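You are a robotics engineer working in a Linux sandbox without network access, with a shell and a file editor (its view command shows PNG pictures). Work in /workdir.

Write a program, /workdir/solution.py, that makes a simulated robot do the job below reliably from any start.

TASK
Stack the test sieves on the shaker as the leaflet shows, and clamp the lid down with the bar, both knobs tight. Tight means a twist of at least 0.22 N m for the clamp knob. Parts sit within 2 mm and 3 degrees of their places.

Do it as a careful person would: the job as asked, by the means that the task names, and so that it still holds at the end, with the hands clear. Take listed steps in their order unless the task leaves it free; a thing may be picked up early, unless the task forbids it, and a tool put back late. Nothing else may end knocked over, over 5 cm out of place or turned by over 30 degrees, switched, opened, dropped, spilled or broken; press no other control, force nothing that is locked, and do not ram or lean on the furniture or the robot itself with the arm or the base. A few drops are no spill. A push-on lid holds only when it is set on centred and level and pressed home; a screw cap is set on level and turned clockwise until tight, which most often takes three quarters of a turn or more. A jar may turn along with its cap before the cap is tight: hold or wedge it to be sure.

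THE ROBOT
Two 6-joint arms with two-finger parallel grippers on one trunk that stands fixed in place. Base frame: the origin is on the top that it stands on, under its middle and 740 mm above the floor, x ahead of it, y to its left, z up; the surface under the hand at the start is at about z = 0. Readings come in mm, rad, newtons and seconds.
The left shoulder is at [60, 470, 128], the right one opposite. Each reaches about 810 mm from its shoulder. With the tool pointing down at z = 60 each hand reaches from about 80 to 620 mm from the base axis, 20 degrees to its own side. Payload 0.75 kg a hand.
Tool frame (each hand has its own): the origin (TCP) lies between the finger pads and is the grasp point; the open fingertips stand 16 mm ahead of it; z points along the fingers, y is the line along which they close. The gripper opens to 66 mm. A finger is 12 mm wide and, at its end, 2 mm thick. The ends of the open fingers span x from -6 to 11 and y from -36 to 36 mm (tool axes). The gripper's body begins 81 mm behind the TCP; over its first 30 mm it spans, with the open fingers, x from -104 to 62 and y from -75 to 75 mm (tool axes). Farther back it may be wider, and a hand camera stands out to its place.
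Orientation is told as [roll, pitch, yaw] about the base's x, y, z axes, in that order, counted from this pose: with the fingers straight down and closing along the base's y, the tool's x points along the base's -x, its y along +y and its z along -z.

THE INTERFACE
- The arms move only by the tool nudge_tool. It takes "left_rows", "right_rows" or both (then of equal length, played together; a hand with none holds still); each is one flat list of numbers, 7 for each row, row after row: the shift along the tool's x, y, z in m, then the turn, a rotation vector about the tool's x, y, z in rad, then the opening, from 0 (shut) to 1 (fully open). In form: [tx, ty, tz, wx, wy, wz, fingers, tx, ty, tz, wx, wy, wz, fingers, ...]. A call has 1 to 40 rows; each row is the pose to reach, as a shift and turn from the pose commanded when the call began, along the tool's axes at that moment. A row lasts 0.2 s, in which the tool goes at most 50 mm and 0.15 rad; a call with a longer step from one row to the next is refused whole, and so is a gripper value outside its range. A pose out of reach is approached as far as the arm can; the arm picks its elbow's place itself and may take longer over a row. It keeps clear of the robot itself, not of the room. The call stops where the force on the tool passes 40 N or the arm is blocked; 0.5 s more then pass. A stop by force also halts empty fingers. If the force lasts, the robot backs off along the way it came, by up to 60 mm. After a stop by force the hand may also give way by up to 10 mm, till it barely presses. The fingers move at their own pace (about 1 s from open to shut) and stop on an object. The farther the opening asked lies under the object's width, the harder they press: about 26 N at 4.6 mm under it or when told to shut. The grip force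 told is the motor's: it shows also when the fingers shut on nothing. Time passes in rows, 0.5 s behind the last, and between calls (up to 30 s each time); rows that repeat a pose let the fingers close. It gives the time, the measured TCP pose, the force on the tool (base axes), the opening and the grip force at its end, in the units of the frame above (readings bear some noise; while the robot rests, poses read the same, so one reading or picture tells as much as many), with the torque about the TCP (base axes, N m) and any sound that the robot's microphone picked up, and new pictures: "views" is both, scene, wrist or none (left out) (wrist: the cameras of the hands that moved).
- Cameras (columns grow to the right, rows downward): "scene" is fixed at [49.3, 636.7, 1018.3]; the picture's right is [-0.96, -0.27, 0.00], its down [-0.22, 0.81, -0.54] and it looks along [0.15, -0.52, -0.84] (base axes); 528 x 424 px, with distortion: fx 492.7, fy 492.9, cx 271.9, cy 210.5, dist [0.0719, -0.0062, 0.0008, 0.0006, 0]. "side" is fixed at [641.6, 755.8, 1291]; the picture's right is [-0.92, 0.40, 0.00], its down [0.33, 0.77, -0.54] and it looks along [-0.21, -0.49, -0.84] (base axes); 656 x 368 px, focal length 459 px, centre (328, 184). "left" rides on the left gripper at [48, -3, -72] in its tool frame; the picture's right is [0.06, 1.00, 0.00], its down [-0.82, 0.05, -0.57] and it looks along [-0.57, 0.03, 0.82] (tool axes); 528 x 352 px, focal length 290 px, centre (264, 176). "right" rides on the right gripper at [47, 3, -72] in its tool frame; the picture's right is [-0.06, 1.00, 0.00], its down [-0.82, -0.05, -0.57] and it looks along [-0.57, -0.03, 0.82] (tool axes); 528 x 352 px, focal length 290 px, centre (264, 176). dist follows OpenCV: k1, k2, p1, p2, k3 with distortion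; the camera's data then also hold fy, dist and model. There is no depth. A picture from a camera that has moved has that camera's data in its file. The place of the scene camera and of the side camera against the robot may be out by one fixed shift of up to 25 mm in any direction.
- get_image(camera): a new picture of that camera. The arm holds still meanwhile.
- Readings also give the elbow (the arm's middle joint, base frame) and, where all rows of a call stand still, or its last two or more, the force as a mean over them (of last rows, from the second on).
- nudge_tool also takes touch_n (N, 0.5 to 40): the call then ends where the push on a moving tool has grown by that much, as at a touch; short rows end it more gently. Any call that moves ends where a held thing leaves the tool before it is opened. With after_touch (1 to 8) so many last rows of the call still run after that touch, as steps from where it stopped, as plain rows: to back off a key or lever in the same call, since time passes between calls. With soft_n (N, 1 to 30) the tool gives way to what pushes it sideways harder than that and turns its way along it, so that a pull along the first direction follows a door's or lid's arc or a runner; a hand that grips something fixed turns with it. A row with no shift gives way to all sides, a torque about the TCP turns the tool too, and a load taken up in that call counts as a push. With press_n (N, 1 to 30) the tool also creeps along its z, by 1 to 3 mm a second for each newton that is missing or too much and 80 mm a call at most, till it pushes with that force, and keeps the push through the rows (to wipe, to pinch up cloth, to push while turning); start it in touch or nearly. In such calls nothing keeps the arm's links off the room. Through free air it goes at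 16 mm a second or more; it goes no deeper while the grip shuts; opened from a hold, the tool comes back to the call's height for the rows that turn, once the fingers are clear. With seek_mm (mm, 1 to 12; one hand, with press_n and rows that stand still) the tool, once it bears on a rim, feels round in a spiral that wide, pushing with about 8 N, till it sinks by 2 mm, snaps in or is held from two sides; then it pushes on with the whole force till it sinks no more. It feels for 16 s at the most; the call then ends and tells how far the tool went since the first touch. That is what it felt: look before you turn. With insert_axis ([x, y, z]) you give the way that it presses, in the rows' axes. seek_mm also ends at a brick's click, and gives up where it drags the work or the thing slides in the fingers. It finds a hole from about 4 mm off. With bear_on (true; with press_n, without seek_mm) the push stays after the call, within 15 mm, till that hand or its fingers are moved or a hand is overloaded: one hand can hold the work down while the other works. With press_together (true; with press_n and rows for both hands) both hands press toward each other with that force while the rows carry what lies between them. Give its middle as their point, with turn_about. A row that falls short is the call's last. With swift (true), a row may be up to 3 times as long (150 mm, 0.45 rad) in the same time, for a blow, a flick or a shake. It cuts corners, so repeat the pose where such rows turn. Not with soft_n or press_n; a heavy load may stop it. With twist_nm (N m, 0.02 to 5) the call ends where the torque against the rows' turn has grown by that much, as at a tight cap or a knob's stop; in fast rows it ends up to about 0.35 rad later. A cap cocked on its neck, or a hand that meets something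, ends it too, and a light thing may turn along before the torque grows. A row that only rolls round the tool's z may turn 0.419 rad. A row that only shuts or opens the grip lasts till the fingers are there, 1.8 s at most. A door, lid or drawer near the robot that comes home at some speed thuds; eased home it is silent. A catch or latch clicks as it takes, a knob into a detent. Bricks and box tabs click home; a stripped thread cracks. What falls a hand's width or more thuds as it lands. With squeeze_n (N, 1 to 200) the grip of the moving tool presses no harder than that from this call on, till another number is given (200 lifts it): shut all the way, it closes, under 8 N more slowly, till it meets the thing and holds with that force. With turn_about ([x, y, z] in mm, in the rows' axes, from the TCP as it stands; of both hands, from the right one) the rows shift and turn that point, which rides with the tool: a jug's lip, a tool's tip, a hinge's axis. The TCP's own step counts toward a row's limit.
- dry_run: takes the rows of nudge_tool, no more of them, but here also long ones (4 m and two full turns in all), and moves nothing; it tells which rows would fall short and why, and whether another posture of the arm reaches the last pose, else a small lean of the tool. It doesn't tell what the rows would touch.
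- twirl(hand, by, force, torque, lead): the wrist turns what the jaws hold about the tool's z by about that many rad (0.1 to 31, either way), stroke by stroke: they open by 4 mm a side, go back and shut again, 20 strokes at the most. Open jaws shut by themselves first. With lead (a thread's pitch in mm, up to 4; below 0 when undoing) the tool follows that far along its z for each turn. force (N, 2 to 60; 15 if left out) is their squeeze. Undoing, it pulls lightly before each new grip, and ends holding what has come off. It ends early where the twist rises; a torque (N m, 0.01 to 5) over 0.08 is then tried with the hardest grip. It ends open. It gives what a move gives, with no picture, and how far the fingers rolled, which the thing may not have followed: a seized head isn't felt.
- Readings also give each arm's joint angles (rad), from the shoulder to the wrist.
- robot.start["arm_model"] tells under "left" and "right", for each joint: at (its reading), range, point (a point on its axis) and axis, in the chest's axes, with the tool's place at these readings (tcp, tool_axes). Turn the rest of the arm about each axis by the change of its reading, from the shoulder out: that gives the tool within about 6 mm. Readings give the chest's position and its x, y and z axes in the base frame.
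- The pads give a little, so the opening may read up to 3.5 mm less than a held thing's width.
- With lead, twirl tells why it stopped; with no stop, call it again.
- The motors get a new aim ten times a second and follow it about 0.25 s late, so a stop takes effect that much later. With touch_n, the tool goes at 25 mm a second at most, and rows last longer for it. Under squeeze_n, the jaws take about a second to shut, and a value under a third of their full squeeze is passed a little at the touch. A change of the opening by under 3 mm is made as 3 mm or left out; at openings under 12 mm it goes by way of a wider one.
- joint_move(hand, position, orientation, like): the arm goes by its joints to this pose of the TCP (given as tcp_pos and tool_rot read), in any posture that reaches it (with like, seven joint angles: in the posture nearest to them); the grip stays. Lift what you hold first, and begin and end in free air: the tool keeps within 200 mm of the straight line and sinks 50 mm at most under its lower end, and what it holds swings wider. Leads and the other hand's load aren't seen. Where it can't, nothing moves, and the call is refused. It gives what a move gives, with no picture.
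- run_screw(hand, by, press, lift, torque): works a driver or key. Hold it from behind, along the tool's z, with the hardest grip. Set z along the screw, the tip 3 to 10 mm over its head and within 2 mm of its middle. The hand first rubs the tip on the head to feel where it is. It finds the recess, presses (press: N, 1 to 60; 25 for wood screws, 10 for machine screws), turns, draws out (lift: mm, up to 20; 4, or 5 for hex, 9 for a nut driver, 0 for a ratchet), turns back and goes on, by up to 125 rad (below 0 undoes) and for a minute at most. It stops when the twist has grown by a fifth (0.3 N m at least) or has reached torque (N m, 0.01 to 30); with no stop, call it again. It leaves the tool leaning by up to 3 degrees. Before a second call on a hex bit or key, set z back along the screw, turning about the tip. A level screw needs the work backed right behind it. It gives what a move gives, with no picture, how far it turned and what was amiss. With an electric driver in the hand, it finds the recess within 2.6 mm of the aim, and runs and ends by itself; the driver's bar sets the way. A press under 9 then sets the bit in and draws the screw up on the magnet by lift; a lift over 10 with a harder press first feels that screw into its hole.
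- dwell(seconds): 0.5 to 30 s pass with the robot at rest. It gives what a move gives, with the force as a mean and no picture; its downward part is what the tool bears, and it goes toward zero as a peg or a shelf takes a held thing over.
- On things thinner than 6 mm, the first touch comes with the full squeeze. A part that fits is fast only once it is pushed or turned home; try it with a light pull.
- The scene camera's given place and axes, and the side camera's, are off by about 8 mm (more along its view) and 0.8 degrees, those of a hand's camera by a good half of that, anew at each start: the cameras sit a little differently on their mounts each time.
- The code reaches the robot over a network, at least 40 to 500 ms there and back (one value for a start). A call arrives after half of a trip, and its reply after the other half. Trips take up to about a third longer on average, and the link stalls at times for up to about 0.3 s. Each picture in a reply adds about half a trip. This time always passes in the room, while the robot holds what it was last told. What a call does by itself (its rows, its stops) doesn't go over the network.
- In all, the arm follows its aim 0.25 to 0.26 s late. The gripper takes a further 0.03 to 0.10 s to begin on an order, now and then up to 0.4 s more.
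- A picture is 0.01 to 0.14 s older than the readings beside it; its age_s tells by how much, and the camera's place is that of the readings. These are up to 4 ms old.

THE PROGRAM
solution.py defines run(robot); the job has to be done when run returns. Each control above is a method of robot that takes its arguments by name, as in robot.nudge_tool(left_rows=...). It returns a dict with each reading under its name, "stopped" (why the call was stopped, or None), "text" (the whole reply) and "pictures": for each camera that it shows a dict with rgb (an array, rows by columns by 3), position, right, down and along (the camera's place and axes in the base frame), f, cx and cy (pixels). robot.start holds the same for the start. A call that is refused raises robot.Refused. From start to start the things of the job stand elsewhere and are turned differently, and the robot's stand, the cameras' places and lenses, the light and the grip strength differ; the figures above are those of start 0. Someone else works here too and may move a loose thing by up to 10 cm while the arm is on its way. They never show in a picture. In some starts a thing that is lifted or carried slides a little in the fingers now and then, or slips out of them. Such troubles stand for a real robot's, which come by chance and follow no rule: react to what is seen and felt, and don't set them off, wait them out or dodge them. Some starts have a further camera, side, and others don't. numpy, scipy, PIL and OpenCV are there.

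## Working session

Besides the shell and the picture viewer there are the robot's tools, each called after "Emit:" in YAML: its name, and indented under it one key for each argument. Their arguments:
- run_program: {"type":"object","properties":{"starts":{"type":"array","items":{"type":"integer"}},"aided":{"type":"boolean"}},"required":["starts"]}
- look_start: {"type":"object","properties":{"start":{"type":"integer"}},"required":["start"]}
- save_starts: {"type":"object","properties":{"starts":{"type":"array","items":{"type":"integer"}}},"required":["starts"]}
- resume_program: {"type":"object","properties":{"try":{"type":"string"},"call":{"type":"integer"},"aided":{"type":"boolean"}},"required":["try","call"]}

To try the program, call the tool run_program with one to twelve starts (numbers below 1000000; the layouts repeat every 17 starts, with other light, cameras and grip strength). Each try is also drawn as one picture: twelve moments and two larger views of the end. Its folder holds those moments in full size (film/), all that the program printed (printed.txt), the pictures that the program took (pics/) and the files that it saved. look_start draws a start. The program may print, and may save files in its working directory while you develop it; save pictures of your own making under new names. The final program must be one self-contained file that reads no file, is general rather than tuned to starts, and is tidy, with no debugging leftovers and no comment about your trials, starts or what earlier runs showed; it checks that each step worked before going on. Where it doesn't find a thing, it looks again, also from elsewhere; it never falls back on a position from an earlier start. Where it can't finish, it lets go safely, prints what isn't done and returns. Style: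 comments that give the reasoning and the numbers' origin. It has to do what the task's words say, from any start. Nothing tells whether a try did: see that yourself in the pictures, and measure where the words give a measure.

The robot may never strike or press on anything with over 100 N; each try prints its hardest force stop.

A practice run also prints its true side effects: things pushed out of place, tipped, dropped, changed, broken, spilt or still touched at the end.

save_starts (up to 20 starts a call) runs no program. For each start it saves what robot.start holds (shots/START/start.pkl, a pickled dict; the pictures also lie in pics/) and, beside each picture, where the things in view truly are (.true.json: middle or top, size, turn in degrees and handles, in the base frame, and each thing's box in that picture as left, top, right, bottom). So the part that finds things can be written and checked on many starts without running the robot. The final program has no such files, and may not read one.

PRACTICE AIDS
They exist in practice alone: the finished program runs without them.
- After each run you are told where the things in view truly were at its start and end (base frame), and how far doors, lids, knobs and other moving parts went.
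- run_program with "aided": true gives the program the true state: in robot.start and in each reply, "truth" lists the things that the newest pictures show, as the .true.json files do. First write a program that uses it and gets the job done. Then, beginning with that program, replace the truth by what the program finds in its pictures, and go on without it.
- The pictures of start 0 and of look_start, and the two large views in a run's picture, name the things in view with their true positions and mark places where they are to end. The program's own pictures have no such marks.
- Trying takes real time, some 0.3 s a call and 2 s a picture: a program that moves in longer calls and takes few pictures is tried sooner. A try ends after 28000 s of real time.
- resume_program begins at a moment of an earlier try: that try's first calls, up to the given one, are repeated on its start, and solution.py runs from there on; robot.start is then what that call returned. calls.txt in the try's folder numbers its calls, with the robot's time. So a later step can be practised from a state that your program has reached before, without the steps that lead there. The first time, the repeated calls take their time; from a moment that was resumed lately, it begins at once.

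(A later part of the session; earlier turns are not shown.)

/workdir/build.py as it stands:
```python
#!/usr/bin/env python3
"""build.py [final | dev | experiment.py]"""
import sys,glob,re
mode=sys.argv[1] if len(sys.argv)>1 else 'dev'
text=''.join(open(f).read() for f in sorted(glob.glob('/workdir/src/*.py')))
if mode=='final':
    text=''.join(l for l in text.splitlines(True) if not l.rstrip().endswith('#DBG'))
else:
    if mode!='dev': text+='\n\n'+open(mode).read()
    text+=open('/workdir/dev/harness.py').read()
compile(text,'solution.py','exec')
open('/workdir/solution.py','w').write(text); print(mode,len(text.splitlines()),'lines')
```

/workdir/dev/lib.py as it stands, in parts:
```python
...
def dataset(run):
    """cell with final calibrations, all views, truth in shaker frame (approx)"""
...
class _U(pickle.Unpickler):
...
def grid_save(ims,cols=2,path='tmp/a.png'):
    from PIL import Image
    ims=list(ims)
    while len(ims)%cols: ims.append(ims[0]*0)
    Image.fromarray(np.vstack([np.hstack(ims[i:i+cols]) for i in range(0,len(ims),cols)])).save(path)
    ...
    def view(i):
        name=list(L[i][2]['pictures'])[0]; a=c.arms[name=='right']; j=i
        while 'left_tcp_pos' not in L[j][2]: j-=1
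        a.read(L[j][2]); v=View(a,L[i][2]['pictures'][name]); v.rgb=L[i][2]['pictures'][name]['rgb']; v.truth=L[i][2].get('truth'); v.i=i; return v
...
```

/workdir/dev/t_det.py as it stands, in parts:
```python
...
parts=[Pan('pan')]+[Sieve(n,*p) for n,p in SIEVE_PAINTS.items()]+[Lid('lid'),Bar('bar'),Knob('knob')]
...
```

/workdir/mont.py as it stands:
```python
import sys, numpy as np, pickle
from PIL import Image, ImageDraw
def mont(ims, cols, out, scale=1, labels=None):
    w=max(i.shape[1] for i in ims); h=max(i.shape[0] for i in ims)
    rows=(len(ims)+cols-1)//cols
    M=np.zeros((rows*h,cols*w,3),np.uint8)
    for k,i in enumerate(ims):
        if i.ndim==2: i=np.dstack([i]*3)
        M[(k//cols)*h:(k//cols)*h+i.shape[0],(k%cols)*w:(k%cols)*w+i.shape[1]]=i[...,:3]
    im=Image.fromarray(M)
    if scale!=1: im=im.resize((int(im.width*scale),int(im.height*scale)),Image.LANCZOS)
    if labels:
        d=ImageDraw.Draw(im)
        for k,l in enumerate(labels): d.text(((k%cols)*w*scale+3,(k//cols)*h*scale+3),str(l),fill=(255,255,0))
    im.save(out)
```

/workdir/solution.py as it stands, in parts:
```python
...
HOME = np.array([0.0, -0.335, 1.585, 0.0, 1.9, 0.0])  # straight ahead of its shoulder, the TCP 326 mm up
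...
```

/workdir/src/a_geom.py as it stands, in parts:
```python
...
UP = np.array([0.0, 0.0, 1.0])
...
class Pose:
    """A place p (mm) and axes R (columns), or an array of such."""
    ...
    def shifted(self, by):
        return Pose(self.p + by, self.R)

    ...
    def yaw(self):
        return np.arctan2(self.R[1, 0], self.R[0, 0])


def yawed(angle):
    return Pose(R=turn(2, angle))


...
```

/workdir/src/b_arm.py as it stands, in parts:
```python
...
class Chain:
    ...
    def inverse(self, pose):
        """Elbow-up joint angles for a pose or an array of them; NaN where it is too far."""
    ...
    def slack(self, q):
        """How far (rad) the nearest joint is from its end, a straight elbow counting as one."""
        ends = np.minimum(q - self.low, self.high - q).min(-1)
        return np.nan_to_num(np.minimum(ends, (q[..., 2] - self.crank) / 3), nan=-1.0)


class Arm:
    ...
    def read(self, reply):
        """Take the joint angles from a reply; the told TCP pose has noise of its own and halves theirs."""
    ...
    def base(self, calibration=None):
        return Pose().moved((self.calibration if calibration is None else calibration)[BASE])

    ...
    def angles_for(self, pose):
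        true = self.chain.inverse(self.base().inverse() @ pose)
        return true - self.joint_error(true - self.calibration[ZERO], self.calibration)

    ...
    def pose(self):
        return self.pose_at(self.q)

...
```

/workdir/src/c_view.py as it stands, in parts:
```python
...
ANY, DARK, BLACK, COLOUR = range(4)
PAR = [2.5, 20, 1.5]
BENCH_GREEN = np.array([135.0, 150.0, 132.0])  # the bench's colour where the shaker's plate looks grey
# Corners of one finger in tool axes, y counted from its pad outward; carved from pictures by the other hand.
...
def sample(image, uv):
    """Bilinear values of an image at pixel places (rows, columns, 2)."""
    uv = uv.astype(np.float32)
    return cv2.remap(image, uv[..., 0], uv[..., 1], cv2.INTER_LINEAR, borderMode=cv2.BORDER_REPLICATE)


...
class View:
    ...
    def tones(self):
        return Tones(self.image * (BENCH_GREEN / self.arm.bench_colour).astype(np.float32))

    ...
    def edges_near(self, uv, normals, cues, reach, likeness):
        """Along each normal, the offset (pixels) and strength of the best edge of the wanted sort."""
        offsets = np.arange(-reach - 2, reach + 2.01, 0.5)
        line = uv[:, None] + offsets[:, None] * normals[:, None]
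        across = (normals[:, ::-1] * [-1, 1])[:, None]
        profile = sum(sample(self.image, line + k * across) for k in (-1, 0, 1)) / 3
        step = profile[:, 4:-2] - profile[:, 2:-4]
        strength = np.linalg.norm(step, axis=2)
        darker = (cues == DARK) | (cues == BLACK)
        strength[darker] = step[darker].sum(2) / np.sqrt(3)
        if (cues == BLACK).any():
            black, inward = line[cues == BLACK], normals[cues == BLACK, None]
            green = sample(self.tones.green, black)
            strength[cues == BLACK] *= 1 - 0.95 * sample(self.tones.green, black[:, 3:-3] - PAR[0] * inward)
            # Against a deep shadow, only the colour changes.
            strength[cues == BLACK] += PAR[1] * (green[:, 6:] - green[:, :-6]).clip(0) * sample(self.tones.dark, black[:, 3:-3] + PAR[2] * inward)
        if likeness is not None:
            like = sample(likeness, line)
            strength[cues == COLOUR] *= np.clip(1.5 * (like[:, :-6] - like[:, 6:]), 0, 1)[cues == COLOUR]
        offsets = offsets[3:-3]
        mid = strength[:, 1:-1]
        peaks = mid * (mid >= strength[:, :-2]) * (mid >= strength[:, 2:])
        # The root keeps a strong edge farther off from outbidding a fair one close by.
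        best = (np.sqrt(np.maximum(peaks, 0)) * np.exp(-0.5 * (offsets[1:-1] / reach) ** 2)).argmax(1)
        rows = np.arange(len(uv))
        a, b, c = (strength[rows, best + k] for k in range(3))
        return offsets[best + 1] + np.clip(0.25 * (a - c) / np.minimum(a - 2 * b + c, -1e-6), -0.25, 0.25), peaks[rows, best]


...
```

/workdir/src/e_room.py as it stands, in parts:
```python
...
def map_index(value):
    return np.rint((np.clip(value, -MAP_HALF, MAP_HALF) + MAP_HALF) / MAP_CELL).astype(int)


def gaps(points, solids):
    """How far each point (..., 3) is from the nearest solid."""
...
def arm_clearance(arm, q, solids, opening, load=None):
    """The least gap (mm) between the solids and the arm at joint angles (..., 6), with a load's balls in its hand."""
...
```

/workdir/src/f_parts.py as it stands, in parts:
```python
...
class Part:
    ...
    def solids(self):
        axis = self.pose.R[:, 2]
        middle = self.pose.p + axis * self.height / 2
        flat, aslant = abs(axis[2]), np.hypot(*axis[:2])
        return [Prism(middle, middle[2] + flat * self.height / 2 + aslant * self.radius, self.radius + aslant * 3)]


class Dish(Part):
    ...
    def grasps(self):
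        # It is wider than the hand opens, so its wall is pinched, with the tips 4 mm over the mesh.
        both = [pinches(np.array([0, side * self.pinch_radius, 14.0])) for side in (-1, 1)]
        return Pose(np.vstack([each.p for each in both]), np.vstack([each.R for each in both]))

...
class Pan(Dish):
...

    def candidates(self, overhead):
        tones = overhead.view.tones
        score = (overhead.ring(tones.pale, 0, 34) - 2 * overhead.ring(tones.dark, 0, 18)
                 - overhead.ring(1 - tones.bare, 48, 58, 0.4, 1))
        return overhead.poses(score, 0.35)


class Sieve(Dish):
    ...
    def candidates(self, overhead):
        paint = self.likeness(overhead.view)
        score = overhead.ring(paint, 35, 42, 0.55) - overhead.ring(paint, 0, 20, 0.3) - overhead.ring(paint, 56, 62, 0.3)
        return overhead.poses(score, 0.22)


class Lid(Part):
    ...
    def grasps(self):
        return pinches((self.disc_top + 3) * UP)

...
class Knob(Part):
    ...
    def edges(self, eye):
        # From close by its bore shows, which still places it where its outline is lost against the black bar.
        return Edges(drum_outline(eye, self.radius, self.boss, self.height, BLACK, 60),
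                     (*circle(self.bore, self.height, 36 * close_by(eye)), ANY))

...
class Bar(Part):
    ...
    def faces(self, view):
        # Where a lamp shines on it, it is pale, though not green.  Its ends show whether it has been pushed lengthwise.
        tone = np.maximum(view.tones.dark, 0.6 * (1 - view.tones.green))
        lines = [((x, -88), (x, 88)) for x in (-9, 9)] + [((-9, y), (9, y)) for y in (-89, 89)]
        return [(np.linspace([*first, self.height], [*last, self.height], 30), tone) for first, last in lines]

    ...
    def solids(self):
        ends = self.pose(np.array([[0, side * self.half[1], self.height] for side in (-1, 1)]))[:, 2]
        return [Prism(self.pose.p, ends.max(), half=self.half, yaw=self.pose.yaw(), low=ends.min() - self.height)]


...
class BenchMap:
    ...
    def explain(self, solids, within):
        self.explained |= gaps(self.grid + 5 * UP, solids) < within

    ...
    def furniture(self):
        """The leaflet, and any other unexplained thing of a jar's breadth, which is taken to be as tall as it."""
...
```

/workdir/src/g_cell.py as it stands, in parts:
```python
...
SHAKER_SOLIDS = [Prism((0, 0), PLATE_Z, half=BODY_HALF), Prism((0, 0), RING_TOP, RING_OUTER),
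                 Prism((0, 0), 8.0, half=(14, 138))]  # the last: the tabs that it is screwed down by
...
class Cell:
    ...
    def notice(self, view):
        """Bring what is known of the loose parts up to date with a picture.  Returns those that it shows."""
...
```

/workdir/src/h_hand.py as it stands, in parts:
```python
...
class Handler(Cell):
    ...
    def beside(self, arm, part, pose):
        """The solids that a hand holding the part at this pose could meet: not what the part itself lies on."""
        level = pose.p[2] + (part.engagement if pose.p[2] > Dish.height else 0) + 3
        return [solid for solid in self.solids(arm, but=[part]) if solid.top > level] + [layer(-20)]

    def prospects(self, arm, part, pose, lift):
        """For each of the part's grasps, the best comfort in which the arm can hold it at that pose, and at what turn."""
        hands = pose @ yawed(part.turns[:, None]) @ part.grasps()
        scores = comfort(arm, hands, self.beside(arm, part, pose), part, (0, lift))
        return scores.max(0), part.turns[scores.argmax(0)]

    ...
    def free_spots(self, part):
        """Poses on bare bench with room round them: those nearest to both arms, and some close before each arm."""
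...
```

View /workdir/tmp/a.png

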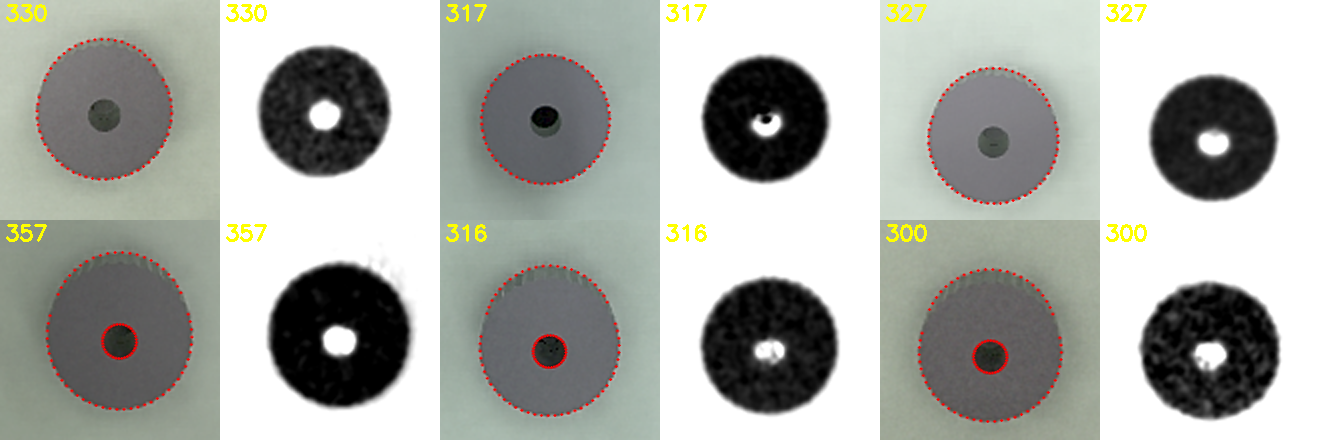

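```bash
cd /workdir; sed -i 's/drum_outline(eye, self.radius, self.boss, self.height, BLACK, 60)/drum_outline(eye, self.radius, self.boss, self.height, DARK, 60)/' src/f_parts.py; python tmp/t_bar.py "[[3,12,1.5]]"; python - <<'E'
p='/workdir/src/c_view.py'; s=open(p).read()
s=s.replace("\nPAR = [2.5, 20, 1.5]","")
a=s.index("        if (cues == BLACK).any():"); b=s.index("        if likeness is not None:")
s=s[:a]+'''        black = cues == BLACK
        if black.any():
            green, at, out = sample(self.tones.green, line[black]), line[black, 3:-3], normals[black, None]
            strength[black] *= 1 - 0.95 * sample(self.tones.green, at - 3 * out)
            # Against a deep shadow, only the colour changes.
            strength[black] += 12 * (green[:, 6:] - green[:, :-6]).clip(0) * sample(self.tones.dark, at + 1.5 * out)
'''+s[b:]
open(p,'w').write(s)
E
cat tmp/t_not.py; cat dev/t_det2.py | head -40
```

```text
[3, 12, 1.5]
   ('clamp bar', np.False_) 30 dz [-12.   -8.4  -3.6  -0.3   0.7] share [0.39 0.73 0.97] ag [0.   0.21]
   ('clamp bar', np.True_) 26 dz [-1.9 -0.9  0.9  3.5  4. ] share [0.81 0.89 0.98] ag [0.6 0.6]
   ('clamp knob', np.False_) 30 dz [-1.  -0.9 -0.7 -0.3 -0.2] share [0.83 1.   1.  ] ag [0.12 0.33]
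   ('clamp knob', np.True_) 19 dz [-1.7 -1.1 -0.3  0.2  0.4] share [0.67 0.98 1.  ] ag [0.  0.4]
exec(open('dev/lib.py').read())
VERBOSE=False
for run in RUNS[:int(sys.argv[1])]:
    c,V,T=dataset(run); t0=time.time(); c.__class__=Handler
    for a in c.arms: a.bench_colour=np.median([np.median(v.image[v.free>0],0) for v in V if v.arm is a and v.survey],0); a.q=HOME.copy()
    for v in V:
        if v.survey: c.notice(v)
    tr=[np.r_[t['centre'][:2]]+T['shift'][:2] for t in T['all'][:11]]
    print(run,round(time.time()-t0),[p.name[:4]+':'+(str(int(min(np.linalg.norm(p.pose.p[:2]-t) for t,n in zip(tr,NAMES) if n==NAMES[j]))) if p.pose else '--') for j,p in enumerate(c.parts)])
    c.map.explain(SHAKER_SOLIDS, 50); c.map.explained |= c.arms[0].base().inverse()(c.map.grid)[..., 0] < 180
    c.furniture=c.map.furniture(); out=[]; t0=time.time()
    for k,p in enumerate(c.parts):
        goal=Pose([0,0,42+20*k]) if k<8 else Pose([0,0,208]) if k==8 else Pose([0,78*(2*k-19),220])
        if p.pose:
            o=''
            for leg in range(3):
                try: a,g,t=c.plan(p,goal)
                except Failure: o+='FAIL'; break
                o+='%s%.0f'%(a.name[0],np.degrees(np.arcsin(g.R[2,0])))
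                if t is goal: break
                p.pose=t; o+='(%d,%d)'%tuple(t.p[:2])
            out.append(o)
        else: out.append('--')
        p.pose=goal; p.placed=True
    print('      ',out,round(time.time()-t0,1))
exec(open('dev/lib.py').read())
R=pickle.load(open('tmp/det.pkl','rb'))
for n in NAMES[:10]:
    g=[r for r in R if r['name']==n and r['good'] and r['iv']>.75]; b=[r for r in R if r['name']==n and not r['good'] and r['iv']>.75]
    print(n,len(g),*[(k,np.percentile([r[k] for r in g],[0,5,20,50])) for k in ('share','ag','br')],'sig',np.percentile([r['sig'] for r in g],[50,95,100]))
    print('    bad',len(b),[(r['run'][9:],r['i'],*[round(float(r[k]),2) for k in ('share','ag','br','sig')],r['near'],r['base'][:2].astype(int).tolist()) for r in sorted(b,key=lambda r:-r['share']*r['ag']*r['br'])[:3]])
```

```bash
cd /workdir; sed -i 's/p.pose=t; o+=/p.pose=t; o+=/' tmp/t_not.py; time python tmp/t_not.py 14 2>&1 | tr -d "'" | cut -c1-200; cat dev/t_det.py
```

```text
011_start0 8 [pan:7, purp:8, yell:6, blue:9, red :5, gree:9, oran:6, lid:7, bar:10, knob:6, knob:8]
       [r10, l20, r20, l20, r20, l20, r20, r20, r20, l30, l0] 0.3
012_start1 9 [pan:6, purp:7, yell:8, blue:5, red :5, gree:4, oran:5, lid:6, bar:8, knob:5, knob:4]
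       [r20, r30, r30, l10, r20, l20, l20, r10, r10, l-10(-125,50)r-10, l10] 1.4
012_start2 7 [pan:3, purp:1, yell:6, blue:2, red :4, gree:3, oran:2, lid:1, bar:1, knob:1, knob:0]
       [l20, l20, r20, l20, r20, l20, l20, r30, r20, l30, l30] 0.3
012_start3 7 [pan:5, purp:4, yell:3, blue:3, red :4, gree:4, oran:6, lid:5, bar:4, knob:4, knob:5]
       [l20, l20, l20, l20, r20(-125,-175)l20, l20, l20, r0(-75,-175)l0, r0(-75,-175)l0, l10, l30] 4.4
011_start4 10 [pan:7, purp:9, yell:7, blue:6, red :7, gree:8, oran:8, lid:7, bar:13, knob:9, knob:8]
       [r20, r20, r20, l20, r30, l20, l30, r0, r10, l-10(-125,50)r-10, r20] 1.3
012_start5 7 [pan:5, purp:4, yell:6, blue:5, red :8, gree:6, oran:7, lid:6, bar:6, knob:6, knob:5]
       [r20, l20, r20, l20, r20, l20, r20, r20, l30, l30, l20] 0.3
012_start6 9 [pan:6, purp:7, yell:6, blue:7, red :7, gree:7, oran:5, lid:6, bar:5, knob:7, knob:6]
       [l20, l20, r20, l20, l20, l20, l20, r0(-75,-200)l10, r0(-100,-225)l20, l10, l20] 2.8
012_start7 8 [pan:2, purp:4, yell:2, blue:3, red :2, gree:2, oran:3, lid:2, bar:0, knob:3, knob:1]
       [l20, l20, r20, l20, l20, l20, l20, r0(-75,-175)l10, r10(-125,-175)l20, l10, l20] 2.6
012_start8 8 [pan:--, purp:6, yell:6, blue:4, red :4, gree:5, oran:5, lid:5, bar:7, knob:3, knob:5]
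       [--, l30, r20, l10, r20, l20, l20, r20, r0, l10(150,50)r20, r20] 1.3
012_start9 9 [pan:7, purp:9, yell:8, blue:10, red :9, gree:10, oran:8, lid:7, bar:12, knob:8, knob:7]
       [r20, l20, l20, l20, r20(25,-225)l20, l20, l20, r10(0,-200)l20, r0(-50,-175)l0, l10, l10] 4.8
012_start10 9 [pan:2, purp:1, yell:0, blue:1, red :1, gree:3, oran:3, lid:1, bar:0, knob:1, knob:--]
       [l20, l20, r20, l20, r20(-125,-175)l20, l20, l20, r0(-75,-175)l0, r0(-100,-225)l20, l10, --] 4.5
012_start11 8 [pan:3, purp:4, yell:2, blue:1, red :4, gree:2, oran:2, lid:2, bar:2, knob:2, knob:2]
       [l30, l20, r20, l20, r20, l20, l20, r30, FAIL, r20, l30] 2.7
012_start13 7 [pan:1, purp:6, yell:2, blue:3, red :2, gree:5, oran:3, lid:0, bar:6, knob:1, knob:3]
       [l20, l20, r20, l20, l20, l20, l20, l20, r0(-125,-200)l20, l10, l20] 1.8
012_start16 6 [pan:6, purp:10, yell:6, blue:6, red :7, gree:8, oran:8, lid:5, bar:5, knob:8, knob:9]
       [l30, l20, l20, l20, l20, l20, l20, r0(-75,-175)l10, r0(-50,-175)l0, l10, l0] 3.0
exec(open('dev/lib.py').read())
parts=[Pan('pan')]+[Sieve(n,*p) for n,p in SIEVE_PAINTS.items()]+[Lid('lid'),Bar('bar'),Knob('knob')]
R=[]
for run in RUNS:
    c,V,T=dataset(run); t0=time.time()
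    for a in c.arms: a.bench_colour=np.median([np.median(v.image[v.free>0],0) for v in V if v.arm is a and v.survey],0)
    tr=[np.r_[t['centre'][:2]]+T['shift'][:2] for t in T['all'][:11]]
    for v in V:
        o=Overhead(v)
        for j,p in enumerate(parts):
            for g in p.candidates(o):
                f=p.fit(v,g,p.spread,9)
                d=[np.linalg.norm(f.pose.p[:2]-t) for t in tr]; k=int(np.argmin(d)); good=NAMES[k]==NAMES[j] and d[k]<30
                R.append(dict(run=run,i=v.i,survey=v.survey,name=NAMES[j],k=k,good=good,share=f.share,matched=f.matched,score=f.score,ag=p.agreement(v,f.pose),br=p.bench_round(v,f.pose),iv=f.in_view,sig=np.sqrt(np.linalg.eigvalsh(np.linalg.inv(f.information+np.diag(1/p.spread**2))[:2,:2]).max()),p=f.pose.p,err=f.pose.p[:2]-tr[k],near=NAMES[k] if d[k]<60 else '',base=f.pose.p-T['shift'],lean=f.pose.lean()))
pickle.dump(R,open('tmp/det.pkl','wb'))
real	2m38.697s
user	2m37.532s
sys	0m2.815s
```

```bash
cd /workdir; sed -i 's/f=p.fit(v,g,p.spread,9)/f=p.fit_lying(v,g)/' dev/t_det.py; (time python dev/t_det.py) 2>&1 | grep real & cat > tmp/t11.py <<'E'
exec(open('dev/lib.py').read())
run='012_start11'
c,V,T=dataset(run); c.__class__=Handler
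for a in c.arms: a.bench_colour=np.median([np.median(v.image[v.free>0],0) for v in V if v.arm is a and v.survey],0); a.q=HOME.copy()
for v in V:
    if v.survey: c.notice(v)
c.map.explain(SHAKER_SOLIDS, 50); c.map.explained |= c.arms[0].base().inverse()(c.map.grid)[..., 0] < 180
c.furniture=c.map.furniture()
for k,p in enumerate(c.parts[:8]): p.pose=Pose([0,0,42+20*k]); p.placed=True
b=c.bar; print(b.pose.p,np.degrees(b.pose.yaw()),[a.shoulder for a in c.arms], [(t['name'],t['centre'],t['yaw']) for t in T['all'][8:]], c.furniture[1].back.inverse().p, np.degrees(c.furniture[1].back.inverse().yaw()))
for a in c.arms:
    print(a.name,c.prospects(a,b,b.pose,65)[0],c.prospects(a,b,Pose([0,0,208]),42)[0])
    hands=b.pose@yawed(b.turns[:,None])@b.grasps()
    for lift in (0,65):
        q=a.angles_for(hands.shifted(lift*UP)); print(lift,a.chain.slack(q),np.nan_to_num(q[...,4]),arm_clearance(a,q,c.beside(a,b,b.pose),50),sep='\n')
E
python tmp/t11.py; wait; python dev/t_det2.py | cut -c1-330
```

```text
[  40.84 -456.8     2.8 ] 65.82637781050633 [array([-217.85,  350.91,  128.34]), array([-215.65, -589.56,  130.74])] [('clamp bar', [320.0, -337.0, 6.0], -24.0), ('clamp knob', [413.0, -4.0, 10.0], -143.0), ('clamp knob', [201.0, 409.0, 10.0], -128.0), ('leaflet', [611.0, 102.0, 133.0], -88.0), ('sealed pellet jar', [588.0, -540.0, 63.0], -84.0), ('sealed pellet jar', [608.0, -440.0, 63.0], -85.0), ('bar rest', [413.0, -130.0, 7.0], -90.0)] [240. -20.  -0.] 0.0
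left [-104.53 -104.53 -104.53 -104.53 -104.53 -104.53 -104.53] [10.28 10.32 10.33 10.34 10.34 10.28 10.28]
0
[[-1. -1. -1. -1. -1. -1. -1.]
 [-1. -1. -1. -1. -1. -1. -1.]]
[[0. 0. 0. 0. 0. 0. 0.]
 [0. 0. 0. 0. 0. 0. 0.]]
[[228.22 228.23 228.22 228.23 228.22 228.23 228.22]
 [228.22 228.22 228.23 228.22 228.23 228.22 228.23]]
65
[[-1. -1. -1. -1. -1. -1. -1.]
 [-1. -1. -1. -1. -1. -1. -1.]]
[[0. 0. 0. 0. 0. 0. 0.]
 [0. 0. 0. 0. 0. 0. 0.]]
[[228.22 228.23 228.22 228.23 228.22 228.23 228.22]
 [228.22 228.22 228.23 228.22 228.23 228.22 228.23]]
right [10.2  10.21 10.21 10.21 10.21 10.21 10.21] [-104.53 -104.53 -104.53 -104.53 -104.53 -104.53 -104.53]
0
[[0.3  0.39 0.23 0.47 0.16 0.53 0.1 ]
 [0.32 0.24 0.4  0.17 0.49 0.11 0.57]]
[[0.83 0.96 0.72 1.11 0.67 1.26 0.69]
 [0.83 0.73 0.96 0.67 1.11 0.69 1.26]]
[[23.62 23.84 23.96 23.96 24.16 23.98 24.25]
 [23.61 23.87 23.92 23.99 24.13 24.   24.23]]
65
[[0.4  0.48 0.33 0.56 0.25 0.58 0.19]
 [0.41 0.34 0.49 0.26 0.57 0.19 0.58]]
[[1.06 1.19 0.97 1.32 0.91 1.45 0.89]
 [1.06 0.97 1.19 0.91 1.32 0.89 1.45]]
[[88.62 88.84 88.96 88.96 89.16 88.98 89.25]
 [88.61 88.87 88.92 88.99 89.13 89.   89.23]]
real	4m32.536s
pan 151 ('share', array([0.06, 0.22, 0.5 , 0.64])) ('ag', array([0.05, 0.42, 0.6 , 0.99])) ('br', array([0.5 , 0.67, 0.76, 0.97])) sig [0.74 1.4  1.99]
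    bad 613 [('13', 20, 0.38, 0.86, 1.0, 0.33, 'lid', [185, 18]), ('1', 33, 0.62, 0.96, 0.47, 1.93, '', [580, 86]), ('4', 17, 0.47, 1.0, 0.59, 1.5, '', [574, 105])]
purple 94 ('share', array([0.45, 0.5 , 0.54, 0.65])) ('ag', array([0.64, 0.78, 0.87, 0.95])) ('br', array([0.87, 0.99, 1.  , 1.  ])) sig [0.83 1.47 1.8 ]
    bad 0 []
yellow 69 ('share', array([0.47, 0.56, 0.72, 0.8 ])) ('ag', array([0.79, 0.93, 0.97, 0.99])) ('br', array([0.48, 0.61, 1.  , 1.  ])) sig [0.88 1.88 2.02]
    bad 6 [('13', 9, 0.21, 0.26, 0.55, 2.5, '', [185, -189]), ('10', 6, 0.1, 0.15, 1.0, 4.88, '', [56, -169]), ('7', 6, 0.1, 0.13, 1.0, 4.36, '', [102, -230])]
blue 63 ('share', array([0.54, 0.57, 0.64, 0.73])) ('ag', array([0.56, 0.8 , 0.96, 1.  ])) ('br', array([0.74, 0.81, 0.95, 1.  ])) sig [0.77 1.81 2.02]
    bad 6 [('8', 59, 0.18, 0.27, 0.38, 1.45, '', [601, -595]), ('8', 35, 0.11, 0.12, 1.0, 5.15, '', [446, 251]), ('6', 50, 0.1, 0.12, 1.0, 5.54, '', [534, 476])]
red 101 ('share', array([0.53, 0.55, 0.66, 0.73])) ('ag', array([0.52, 0.82, 0.94, 0.99])) ('br', array([0.77, 0.95, 1.  , 1.  ])) sig [0.76 1.7  1.9 ]
    bad 5 [('9', 4, 0.09, 0.12, 1.0, 5.97, '', [349, -292]), ('10', 6, 0.09, 0.11, 1.0, 4.54, '', [166, -264]), ('9', 16, 0.08, 0.11, 1.0, 5.13, '', [242, -303])]
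green 51 ('share', array([0.46, 0.59, 0.67, 0.75])) ('ag', array([0.84, 0.9 , 0.96, 0.99])) ('br', array([0.42, 0.98, 1.  , 1.  ])) sig [0.7  1.98 2.01]
    bad 1 [('7', 45, 0.09, 0.12, 1.0, 4.33, '', [221, 516])]
orange 103 ('share', array([0.51, 0.59, 0.69, 0.78])) ('ag', array([0.69, 0.79, 0.94, 0.99])) ('br', array([0.42, 0.76, 0.9 , 1.  ])) sig [0.84 1.71 2.16]
    bad 1 [('5', 29, 0.11, 0.15, 1.0, 4.06, '', [133, -52])]
lid 79 ('share', array([0.53, 0.81, 0.95, 1.  ])) ('ag', array([0.  , 0.12, 0.43, 0.84])) ('br', array([0.87, 0.98, 1.  , 1.  ])) sig [0.7  1.68 2.  ]
    bad 4 [('4', 62, 0.5, 0.3, 0.84, 0.52, 'purple', [216, -224]), ('3', 27, 0.3, 0.39, 0.93, 0.85, 'knob', [277, 292]), ('2', 66, 0.18, 0.0, 0.75, 1.48, 'lid', [164, -46])]
bar 57 ('share', array([0.62, 0.8 , 0.91, 0.98])) ('ag', array([0.  , 0.6 , 0.81, 1.  ])) ('br', array([0.34, 0.57, 0.77, 1.  ])) sig [ 2.28  5.93 14.98]
    bad 79 [('5', 60, 0.82, 0.93, 1.0, 3.12, 'bar', [498, -69]), ('16', 24, 0.83, 1.0, 0.88, 3.85, 'bar', [499, -238]), ('10', 4, 0.78, 0.88, 1.0, 7.12, 'bar', [341, -163])]
knob 201 ('share', array([0.33, 0.5 , 1.  , 1.  ])) ('ag', array([0.18, 0.36, 0.58, 0.98])) ('br', array([0.51, 0.92, 1.  , 1.  ])) sig [0.89 1.91 2.28]
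    bad 234 [('0', 19, 0.55, 1.0, 0.87, 1.18, '', [452, -135]), ('7', 54, 0.57, 1.0, 0.84, 1.62, '', [599, -156]), ('6', 63, 0.57, 1.0, 0.83, 1.21, '', [565, -281])]
```

```bash
cd /workdir; python - <<'E'
p='src/f_parts.py'; s=open(p).read()
a=s.index("        # Where a lamp shines on it"); b=s.index("    def candidates(self, overhead):\n        dark, seen")
s=s[:a]+'''        dark, green = view.tones.dark, view.tones.green
        on, off = np.maximum(dark, 0.6 * (1 - green)), 1 - dark * (1 - green)  # under a lamp it is pale, but not green
        # Lines across it, just inside and outside its ends, show whether it has been pushed lengthwise.
        lines = [((x, -88), (x, 88), on) for x in (-9, 9)]
        lines += [((-9, side * y), (9, side * y), tone) for side in (-1, 1) for y, tone in ((89, on), (112, off))]
        return [(np.linspace([*first, self.height], [*last, self.height], 30), tone) for first, last, tone in lines]

'''+s[b:]
open(p,'w').write(s)
E
head -10 tmp/t11.py | grep -v "^b=c.bar" > tmp/t11b.py; cat >> tmp/t11b.py <<'E'
pickle.dump(0,open('tmp/x.pkl','wb'))
b=c.bar; S=c.free_spots(b); print(len(S))
B=np.array([[c.prospects(a,b,s,65)[0].max() for a in c.arms] for s in S])
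o=np.argsort(-B.min(1))
for i in o[:8]: print(S[i].p,np.degrees(S[i].yaw()).round(),B[i])
P=np.array([s.p for s in S]); print(P.min(0),P.max(0))
im=np.uint8(255*np.dstack([c.map.bare]*3)); 
for p in P: im[map_index(p[0]),map_index(p[1])]=(255,0,0)
g=gaps(c.map.grid+5*UP,c.solids(c.arms[0],but=[b])); im[g<0]=im[g<0]//2+np.uint8([0,0,120])
grid_save([cv2.resize(im[60:280,40:300][::-1,::-1],None,fx=3,fy=3,interpolation=cv2.INTER_NEAREST)],1)
E
python tmp/t11b.py
```

```text
439
[-175. -175.    0.] 120.0 [-0.4   0.82]
[-175. -200.    0.] 120.0 [-1.75  2.32]
[-150. -200.    0.] 150.0 [-2.46 -2.72]
[-125. -125.    0.] 0.0 [-3.68 -2.1 ]
[-125. -100.    0.] 0.0 [-1.95 -3.68]
[-150. -225.    0.] 150.0 [-3.75 -1.44]
[-150. -250.    0.] 150.0 [-4.93 -0.02]
[-200.  -50.    0.] 60.0 [-4.51 -5.07]
[-325. -400.    0.] [175. 325.   0.]
```

View /workdir/tmp/a.png

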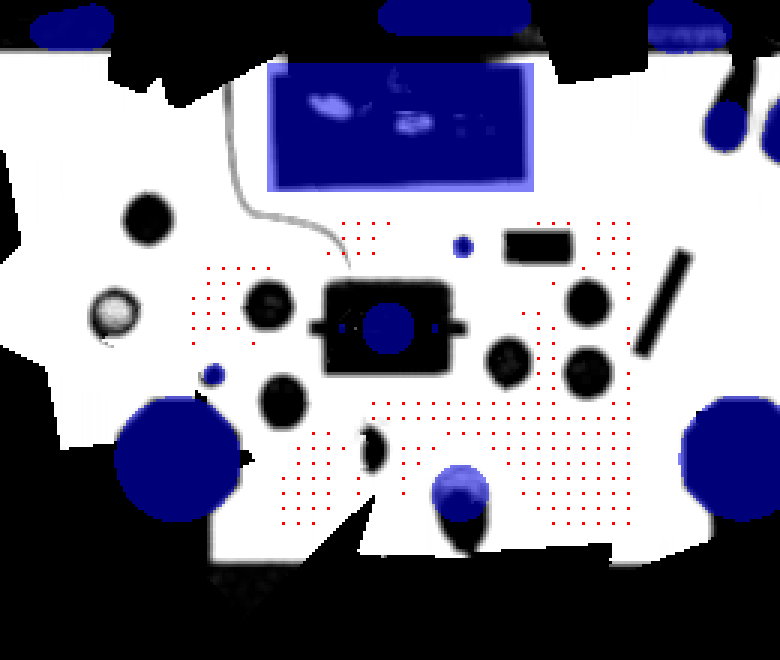

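```bash
cd /workdir; sed -i 's/^for k,p in enumerate(c.parts\[:8\]): p.pose=Pose/for k,p in enumerate(c.parts[:8]): c.map.bare[gaps(c.map.grid,p.solids())<15]=1; p.pose=Pose/' tmp/t11b.py; python tmp/t11b.py | head -6; ./build.py dev
```

```text
456
[  25. -250.    0.] 30.0 [ 7.6 10.2]
[ -25. -275.    0.] 0.0 [ 7.05 10.19]
[ -50. -175.    0.] 60.0 [ 6.58 10.15]
[ -75. -250.    0.] 150.0 [ 6.55 10.15]
[-125. -200.    0.] 120.0 [ 6.53 10.12]
dev 1974 lines
```

Emit:
run_program:
  starts: [3,6,8,9,10,11,12,13]
  aided: true

```text
start 3: the program ran to its end; ended at 2186 s after 764 calls; force stops 3, the hardest at 40 N; side effects: none; picture: runs/024_start3/film.png
truly, at the start (base frame, mm): sieve pan middle [363.0, -58.0, 14.0], turned 179.0 degrees; test sieve middle [105.0, 158.0, 14.0], turned 76.0 degrees; test sieve middle [165.0, 38.0, 14.0], turned 121.0 degrees; test sieve middle [572.0, 511.0, 14.0], turned -66.0 degrees; test sieve middle [168.0, -248.0, 14.0], turned 142.0 degrees; test sieve middle [336.0, 530.0, 14.0], turned -56.0 degrees; test sieve middle [383.0, 332.0, 14.0], turned 1.0 degrees; sieve lid middle [289.0, -177.0, 13.0], turned 7.0 degrees; clamp bar middle [473.0, -171.0, 20.0], turned -91.0 degrees; clamp knob middle [217.0, 400.0, 10.0], turned -13.0 degrees; clamp knob middle [279.0, 305.0, 10.0], turned -73.0 degrees; bar rest middle [473.0, -171.0, 7.0], turned -91.0 degrees; leaflet middle [666.0, 137.0, 133.0], turned -88.0 degrees
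truly, at the end (base frame, mm): sieve pan middle [328.0, 120.0, 56.0], turned 20.0 degrees; test sieve middle [328.0, 120.0, 76.0], turned -113.0 degrees; test sieve middle [328.0, 119.0, 96.0], turned 71.0 degrees; test sieve middle [328.0, 120.0, 116.0], turned -18.0 degrees; test sieve middle [328.0, 120.0, 136.0], turned -114.0 degrees; test sieve middle [328.0, 120.0, 156.0], turned 106.0 degrees; test sieve middle [328.0, 120.0, 176.0], turned 41.0 degrees; sieve lid middle [328.0, 119.0, 195.0], turned 6.0 degrees; clamp bar middle [328.0, 119.0, 214.0], turned -90.0 degrees; clamp knob middle [328.0, 198.0, 230.0], turned 26.0 degrees; clamp knob middle [328.0, 42.0, 230.0], turned 109.0 degrees; sealed pellet jar middle [638.0, -540.0, 63.0], turned -84.0 degrees; sealed pellet jar middle [658.0, -440.0, 63.0], turned -85.0 degrees
the purple sieve slipped out of the fingers; trying again
the purple sieve slipped out of the fingers; trying again
the green sieve is not where it was; trying again
it isn't clear how the green sieve sits in the fingers; trying again
the bar slipped out of the fingers; trying again
the knob isn't down on the bar; trying again
the knob slipped out of the fingers; trying again
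Stopped: the knob is nowhere to be seen.  Not done: screw the right knob tight; check the left knob again.

start 6: the program ran to its end; ended at 1811 s after 774 calls; force stops 0; side effects: none; picture: runs/024_start6/film.png
truly, at the start (base frame, mm): sieve pan middle [326.0, -92.0, 14.0], turned -7.0 degrees; test sieve middle [121.0, 187.0, 14.0], turned -135.0 degrees; test sieve middle [283.0, -346.0, 14.0], turned -19.0 degrees; test sieve middle [469.0, 453.0, 14.0], turned -65.0 degrees; test sieve middle [190.0, -34.0, 14.0], turned 72.0 degrees; test sieve middle [268.0, 366.0, 14.0], turned 76.0 degrees; test sieve middle [482.0, 36.0, 14.0], turned -11.0 degrees; sieve lid middle [319.0, -211.0, 13.0], turned -81.0 degrees; clamp bar middle [519.0, -221.0, 9.0], turned -42.0 degrees; clamp knob middle [457.0, 554.0, 10.0], turned 4.0 degrees; clamp knob middle [169.0, 318.0, 10.0], turned 83.0 degrees; bar rest middle [478.0, -172.0, 7.0], turned -99.0 degrees
truly, at the end (base frame, mm): sieve pan middle [328.0, 120.0, 56.0], turned 43.0 degrees; test sieve middle [328.0, 120.0, 76.0], turned 16.0 degrees; test sieve middle [328.0, 119.0, 96.0], turned -179.0 degrees; test sieve middle [328.0, 119.0, 116.0], turned 15.0 degrees; test sieve middle [328.0, 119.0, 136.0], turned -129.0 degrees; test sieve middle [327.0, 119.0, 156.0], turned 156.0 degrees; test sieve middle [327.0, 120.0, 176.0], turned 69.0 degrees; sieve lid middle [328.0, 120.0, 195.0], turned -102.0 degrees; clamp bar middle [328.0, 119.0, 214.0], turned -90.0 degrees; clamp knob middle [328.0, 198.0, 230.0], turned -44.0 degrees; clamp knob middle [328.0, 42.0, 230.0], turned -144.0 degrees; sealed pellet jar middle [638.0, -540.0, 63.0], turned -84.0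 degrees; sealed pellet jar middle [658.0, -440.0, 63.0], turned -85.0 degrees
it isn't clear how the green sieve sits in the fingers; trying again
the lid slipped out of the fingers; trying again
The sieves are stacked and the lid is clamped.

start 8: the program ran to its end; ended at 817 s after 363 calls; force stops 0; side effects: sv knob1 is still touched; picture: runs/024_start8/film.png
truly, at the start (base frame, mm): sieve pan middle [234.0, -182.0, 14.0], turned -1.0 degrees; test sieve middle [68.0, 146.0, 14.0], turned -173.0 degrees; test sieve middle [185.0, -295.0, 14.0], turned -156.0 degrees; test sieve middle [395.0, 206.0, 14.0], turned 3.0 degrees; test sieve middle [110.0, -132.0, 14.0], turned -85.0 degrees; test sieve middle [205.0, 387.0, 14.0], turned -62.0 degrees; test sieve middle [202.0, 153.0, 14.0], turned -4.0 degrees; sieve lid middle [230.0, -415.0, 13.0], turned -10.0 degrees; clamp bar middle [408.0, -216.0, 15.0], turned -95.0 degrees; clamp knob middle [405.0, -57.0, 10.0], turned 40.0 degrees; clamp knob middle [309.0, 239.0, 10.0], turned 85.0 degrees; bar rest middle [417.0, -330.0, 7.0], turned -93.0 degrees; leaflet middle [592.0, -99.0, 133.0], turned -93.0 degrees
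truly, at the end (base frame, mm): sieve pan middle [278.0, -30.0, 56.0], turned 137.0 degrees; test sieve middle [278.0, -30.0, 76.0], turned -173.0 degrees; test sieve middle [279.0, -30.0, 96.0], turned 142.0 degrees; test sieve middle [279.0, -30.0, 116.0], turned 72.0 degrees; test sieve middle [278.0, -30.0, 136.0], turned -65.0 degrees; test sieve middle [279.0, -30.0, 156.0], turned 78.0 degrees; test sieve middle [278.0, -30.0, 176.0], turned 25.0 degrees; sieve lid middle [278.0, -30.0, 195.0], turned -120.0 degrees; clamp bar middle [279.0, -29.0, 214.0], turned -90.0 degrees; clamp knob middle [405.0, -57.0, 10.0], turned 40.0 degrees; clamp knob middle [148.0, 394.0, 18.0], turned -133.0 degrees; bar rest middle [417.0, -330.0, 7.0], turned -93.0 degrees; sealed pellet jar middle [608.0, -590.0, 63.0], turned -85.0 degrees; sealed pellet jar middle [588.0, -690.0, 63.0], turned -84.0 degrees
the knob slipped out of the fingers; trying again
Stopped: the knob is nowhere to be seen.  Not done: screw the left knob tight; screw the right knob tight; check the left knob again.

start 9: the program ran to its end; ended at 1412 s after 578 calls; force stops 0; side effects: none; picture: runs/024_start9/film.png
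truly, at the start (base frame, mm): sieve pan middle [111.0, -131.0, 14.0], turned 160.0 degrees; test sieve middle [444.0, 339.0, 14.0], turned -88.0 degrees; test sieve middle [249.0, -114.0, 14.0], turned -22.0 degrees; test sieve middle [372.0, 461.0, 14.0], turned 77.0 degrees; test sieve middle [291.0, -238.0, 14.0], turned 160.0 degrees; test sieve middle [224.0, 482.0, 14.0], turned 20.0 degrees; test sieve middle [164.0, 75.0, 14.0], turned 18.0 degrees; sieve lid middle [577.0, -166.0, 13.0], turned 94.0 degrees; clamp bar middle [442.0, -286.0, 14.0], turned 87.0 degrees; clamp knob middle [504.0, 481.0, 10.0], turned -145.0 degrees; clamp knob middle [445.0, 127.0, 10.0], turned 116.0 degrees; bar rest middle [452.0, -168.0, 7.0], turned -96.0 degrees
truly, at the end (base frame, mm): sieve pan middle [328.0, 120.0, 56.0], turned 60.0 degrees; test sieve middle [328.0, 120.0, 76.0], turned 100.0 degrees; test sieve middle [327.0, 120.0, 96.0], turned 99.0 degrees; test sieve middle [327.0, 120.0, 116.0], turned 159.0 degrees; test sieve middle [328.0, 119.0, 136.0], turned 27.0 degrees; test sieve middle [328.0, 120.0, 156.0], turned 22.0 degrees; test sieve middle [328.0, 120.0, 176.0], turned 129.0 degrees; sieve lid middle [328.0, 120.0, 195.0], turned -105.0 degrees; clamp bar middle [328.0, 119.0, 214.0], turned 90.0 degrees; clamp knob middle [328.0, 198.0, 230.0], turned -93.0 degrees; clamp knob middle [554.0, 135.0, 10.0], turned -172.0 degrees; sealed pellet jar middle [638.0, -540.0, 63.0], turned -84.0 degrees; sealed pellet jar middle [658.0, -440.0, 63.0], turned -85.0 degrees
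the purple sieve is not where it was; trying again
the blue sieve slipped out of the fingers; trying again
the knob has left its stud; trying again
Stopped: neither arm can bring the knob to its place.  Not done: screw the right knob tight; check the left knob again.

start 10: the program ran to its end; ended at 284 s after 98 calls; force stops 0; side effects: none; picture: runs/024_start10/film.png
truly, at the start (base frame, mm): sieve pan middle [308.0, -83.0, 14.0], turned 84.0 degrees; test sieve middle [164.0, 41.0, 14.0], turned 145.0 degrees; test sieve middle [89.0, -103.0, 14.0], turned 103.0 degrees; test sieve middle [346.0, 356.0, 14.0], turned -179.0 degrees; test sieve middle [228.0, -219.0, 14.0], turned -83.0 degrees; test sieve middle [331.0, 494.0, 14.0], turned 118.0 degrees; test sieve middle [129.0, 304.0, 14.0], turned 11.0 degrees; sieve lid middle [421.0, -308.0, 13.0], turned 157.0 degrees; clamp bar middle [392.0, -167.0, 15.0], turned -4.0 degrees; clamp knob middle [424.0, 273.0, 10.0], turned 135.0 degrees; clamp knob middle [46.0, 293.0, 10.0], turned 91.0 degrees; bar rest middle [465.0, -117.0, 7.0], turned -92.0 degrees; leaflet middle [608.0, 65.0, 133.0], turned -91.0 degrees
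truly, at the end (base frame, mm): sieve pan middle [308.0, -83.0, 14.0], turned 84.0 degrees; test sieve middle [164.0, 41.0, 14.0], turned 145.0 degrees; test sieve middle [89.0, -103.0, 14.0], turned 103.0 degrees; test sieve middle [346.0, 356.0, 14.0], turned -179.0 degrees; test sieve middle [228.0, -219.0, 14.0], turned -83.0 degrees; test sieve middle [331.0, 494.0, 14.0], turned 118.0 degrees; test sieve middle [129.0, 304.0, 14.0], turned 11.0 degrees; sieve lid middle [421.0, -308.0, 13.0], turned 157.0 degrees; clamp bar middle [392.0, -167.0, 15.0], turned -4.0 degrees; clamp knob middle [424.0, 273.0, 10.0], turned 135.0 degrees; clamp knob middle [46.0, 293.0, 10.0], turned 91.0 degrees; sealed pellet jar middle [638.0, -540.0, 63.0], turned -84.0 degrees; sealed pellet jar middle [658.0, -440.0, 63.0], turned -85.0 degrees
Stopped: the knob is nowhere to be seen.  Not done: find the parts; set the pan on; set the purple sieve on; set the yellow sieve on; set the blue sieve on; set the red sieve on; set the green sieve on; set the orange sieve on; set the lid on; lay the bar over the lid; screw the left knob tight; screw the right knob tight; check the left knob again.

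start 11: the program ran to its end; ended at 1651 s after 641 calls; force stops 0; side effects: none; picture: runs/024_start11/film.png
truly, at the start (base frame, mm): sieve pan middle [87.0, 139.0, 14.0], turned -158.0 degrees; test sieve middle [160.0, 295.0, 14.0], turned -93.0 degrees; test sieve middle [208.0, -214.0, 14.0], turned -110.0 degrees; test sieve middle [457.0, 518.0, 14.0], turned 122.0 degrees; test sieve middle [222.0, -80.0, 14.0], turned 150.0 degrees; test sieve middle [305.0, 574.0, 14.0], turned -146.0 degrees; test sieve middle [316.0, 319.0, 14.0], turned -80.0 degrees; sieve lid middle [321.0, -214.0, 13.0], turned -85.0 degrees; clamp bar middle [320.0, -337.0, 6.0], turned -24.0 degrees; clamp knob middle [413.0, -4.0, 10.0], turned -143.0 degrees; clamp knob middle [201.0, 409.0, 10.0], turned -128.0 degrees; sealed pellet jar middle [588.0, -540.0, 63.0], turned -84.0 degrees; leaflet middle [611.0, 102.0, 133.0], turned -88.0 degrees; sealed pellet jar middle [608.0, -440.0, 63.0], turned -85.0 degrees
truly, at the end (base frame, mm): sieve pan middle [278.0, 120.0, 56.0], turned -169.0 degrees; test sieve middle [277.0, 120.0, 76.0], turned -12.0 degrees; test sieve middle [277.0, 120.0, 96.0], turned 171.0 degrees; test sieve middle [277.0, 120.0, 116.0], turned -134.0 degrees; test sieve middle [278.0, 121.0, 136.0], turned 63.0 degrees; test sieve middle [278.0, 121.0, 156.0], turned 179.0 degrees; test sieve middle [278.0, 121.0, 176.0], turned -70.0 degrees; sieve lid middle [277.0, 120.0, 195.0], turned -135.0 degrees; clamp bar middle [278.0, 120.0, 214.0], turned -90.0 degrees; clamp knob middle [278.0, 42.0, 230.0], turned 155.0 degrees; clamp knob middle [278.0, 198.0, 230.0], turned -111.0 degrees; sealed pellet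 jar middle [588.0, -540.0, 63.0], turned -84.0 degrees; sealed pellet jar middle [608.0, -440.0, 63.0], turned -85.0 degrees
the blue sieve slipped out of the fingers; trying again
the red sieve slipped out of the fingers; trying again
the green sieve slipped out of the fingers; trying again
The sieves are stacked and the lid is clamped.

start 12: the program ran to its end; ended at 1476 s after 564 calls; force stops 0; side effects: none; picture: runs/024_start12/film.png
truly, at the start (base frame, mm): sieve pan middle [255.0, -211.0, 14.0], turned 5.0 degrees; test sieve middle [188.0, 159.0, 14.0], turned -146.0 degrees; test sieve middle [190.0, -334.0, 14.0], turned -85.0 degrees; test sieve middle [466.0, 416.0, 14.0], turned 169.0 degrees; test sieve middle [139.0, -14.0, 14.0], turned -27.0 degrees; test sieve middle [263.0, 473.0, 14.0], turned 63.0 degrees; test sieve middle [293.0, 328.0, 14.0], turned 174.0 degrees; sieve lid middle [298.0, -401.0, 13.0], turned -171.0 degrees; clamp bar middle [483.0, -245.0, 20.0], turned -98.0 degrees; clamp knob middle [402.0, 295.0, 10.0], turned -135.0 degrees; clamp knob middle [303.0, 186.0, 10.0], turned -19.0 degrees; bar rest middle [483.0, -245.0, 7.0], turned -98.0 degrees; leaflet middle [643.0, -25.0, 133.0], turned -87.0 degrees
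truly, at the end (base frame, mm): sieve pan middle [328.0, 20.0, 56.0], turned 155.0 degrees; test sieve middle [328.0, 20.0, 76.0], turned 12.0 degrees; test sieve middle [328.0, 20.0, 96.0], turned 55.0 degrees; test sieve middle [328.0, 20.0, 116.0], turned 52.0 degrees; test sieve middle [328.0, 20.0, 136.0], turned 172.0 degrees; test sieve middle [327.0, 20.0, 156.0], turned 113.0 degrees; test sieve middle [327.0, 20.0, 176.0], turned -16.0 degrees; sieve lid middle [328.0, 20.0, 195.0], turned 69.0 degrees; clamp bar middle [328.0, 21.0, 214.0], turned -90.0 degrees; clamp knob middle [328.0, 98.0, 230.0], turned 123.0 degrees; clamp knob middle [328.0, -58.0, 230.0], turned -7.0 degrees; bar rest middle [481.0, -245.0, 7.0], turned -98.0 degrees; sealed pellet jar middle [658.0, -540.0, 63.0], turned -85.0 degrees
The sieves are stacked and the lid is clamped.

start 13: the program ran to its end; ended at 1640 s after 669 calls; force stops 0; side effects: none; picture: runs/024_start13/film.png
truly, at the start (base frame, mm): sieve pan middle [369.0, -99.0, 14.0], turned -85.0 degrees; test sieve middle [185.0, 220.0, 14.0], turned 98.0 degrees; test sieve middle [118.0, -231.0, 14.0], turned -38.0 degrees; test sieve middle [347.0, 420.0, 14.0], turned -78.0 degrees; test sieve middle [259.0, -128.0, 14.0], turned 76.0 degrees; test sieve middle [244.0, 557.0, 14.0], turned -61.0 degrees; test sieve middle [302.0, 288.0, 14.0], turned -96.0 degrees; sieve lid middle [180.0, 21.0, 13.0], turned -107.0 degrees; clamp bar middle [396.0, -304.0, 6.0], turned -133.0 degrees; clamp knob middle [168.0, 131.0, 10.0], turned 25.0 degrees; clamp knob middle [209.0, 372.0, 10.0], turned 81.0 degrees; bar rest middle [463.0, -130.0, 7.0], turned -90.0 degrees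; leaflet middle [643.0, 103.0, 133.0], turned -88.0 degrees
truly, at the end (base frame, mm): sieve pan middle [328.0, 120.0, 56.0], turned 136.0 degrees; test sieve middle [328.0, 120.0, 76.0], turned -112.0 degrees; test sieve middle [327.0, 120.0, 96.0], turned -177.0 degrees; test sieve middle [328.0, 120.0, 116.0], turned 132.0 degrees; test sieve middle [327.0, 119.0, 136.0], turned 24.0 degrees; test sieve middle [327.0, 120.0, 156.0], turned 89.0 degrees; test sieve middle [327.0, 120.0, 176.0], turned 2.0 degrees; sieve lid middle [327.0, 121.0, 195.0], turned -77.0 degrees; clamp bar middle [327.0, 121.0, 214.0], turned 90.0 degrees; clamp knob middle [328.0, 42.0, 230.0], turned 60.0 degrees; clamp knob middle [328.0, 198.0, 230.0], turned 103.0 degrees; sealed pellet jar middle [638.0, -540.0, 63.0], turned -84.0 degrees; sealed pellet jar middle [658.0, -440.0, 63.0], turned -85.0 degrees
the red sieve is not where it was; trying again
The sieves are stacked and the lid is clamped.
```

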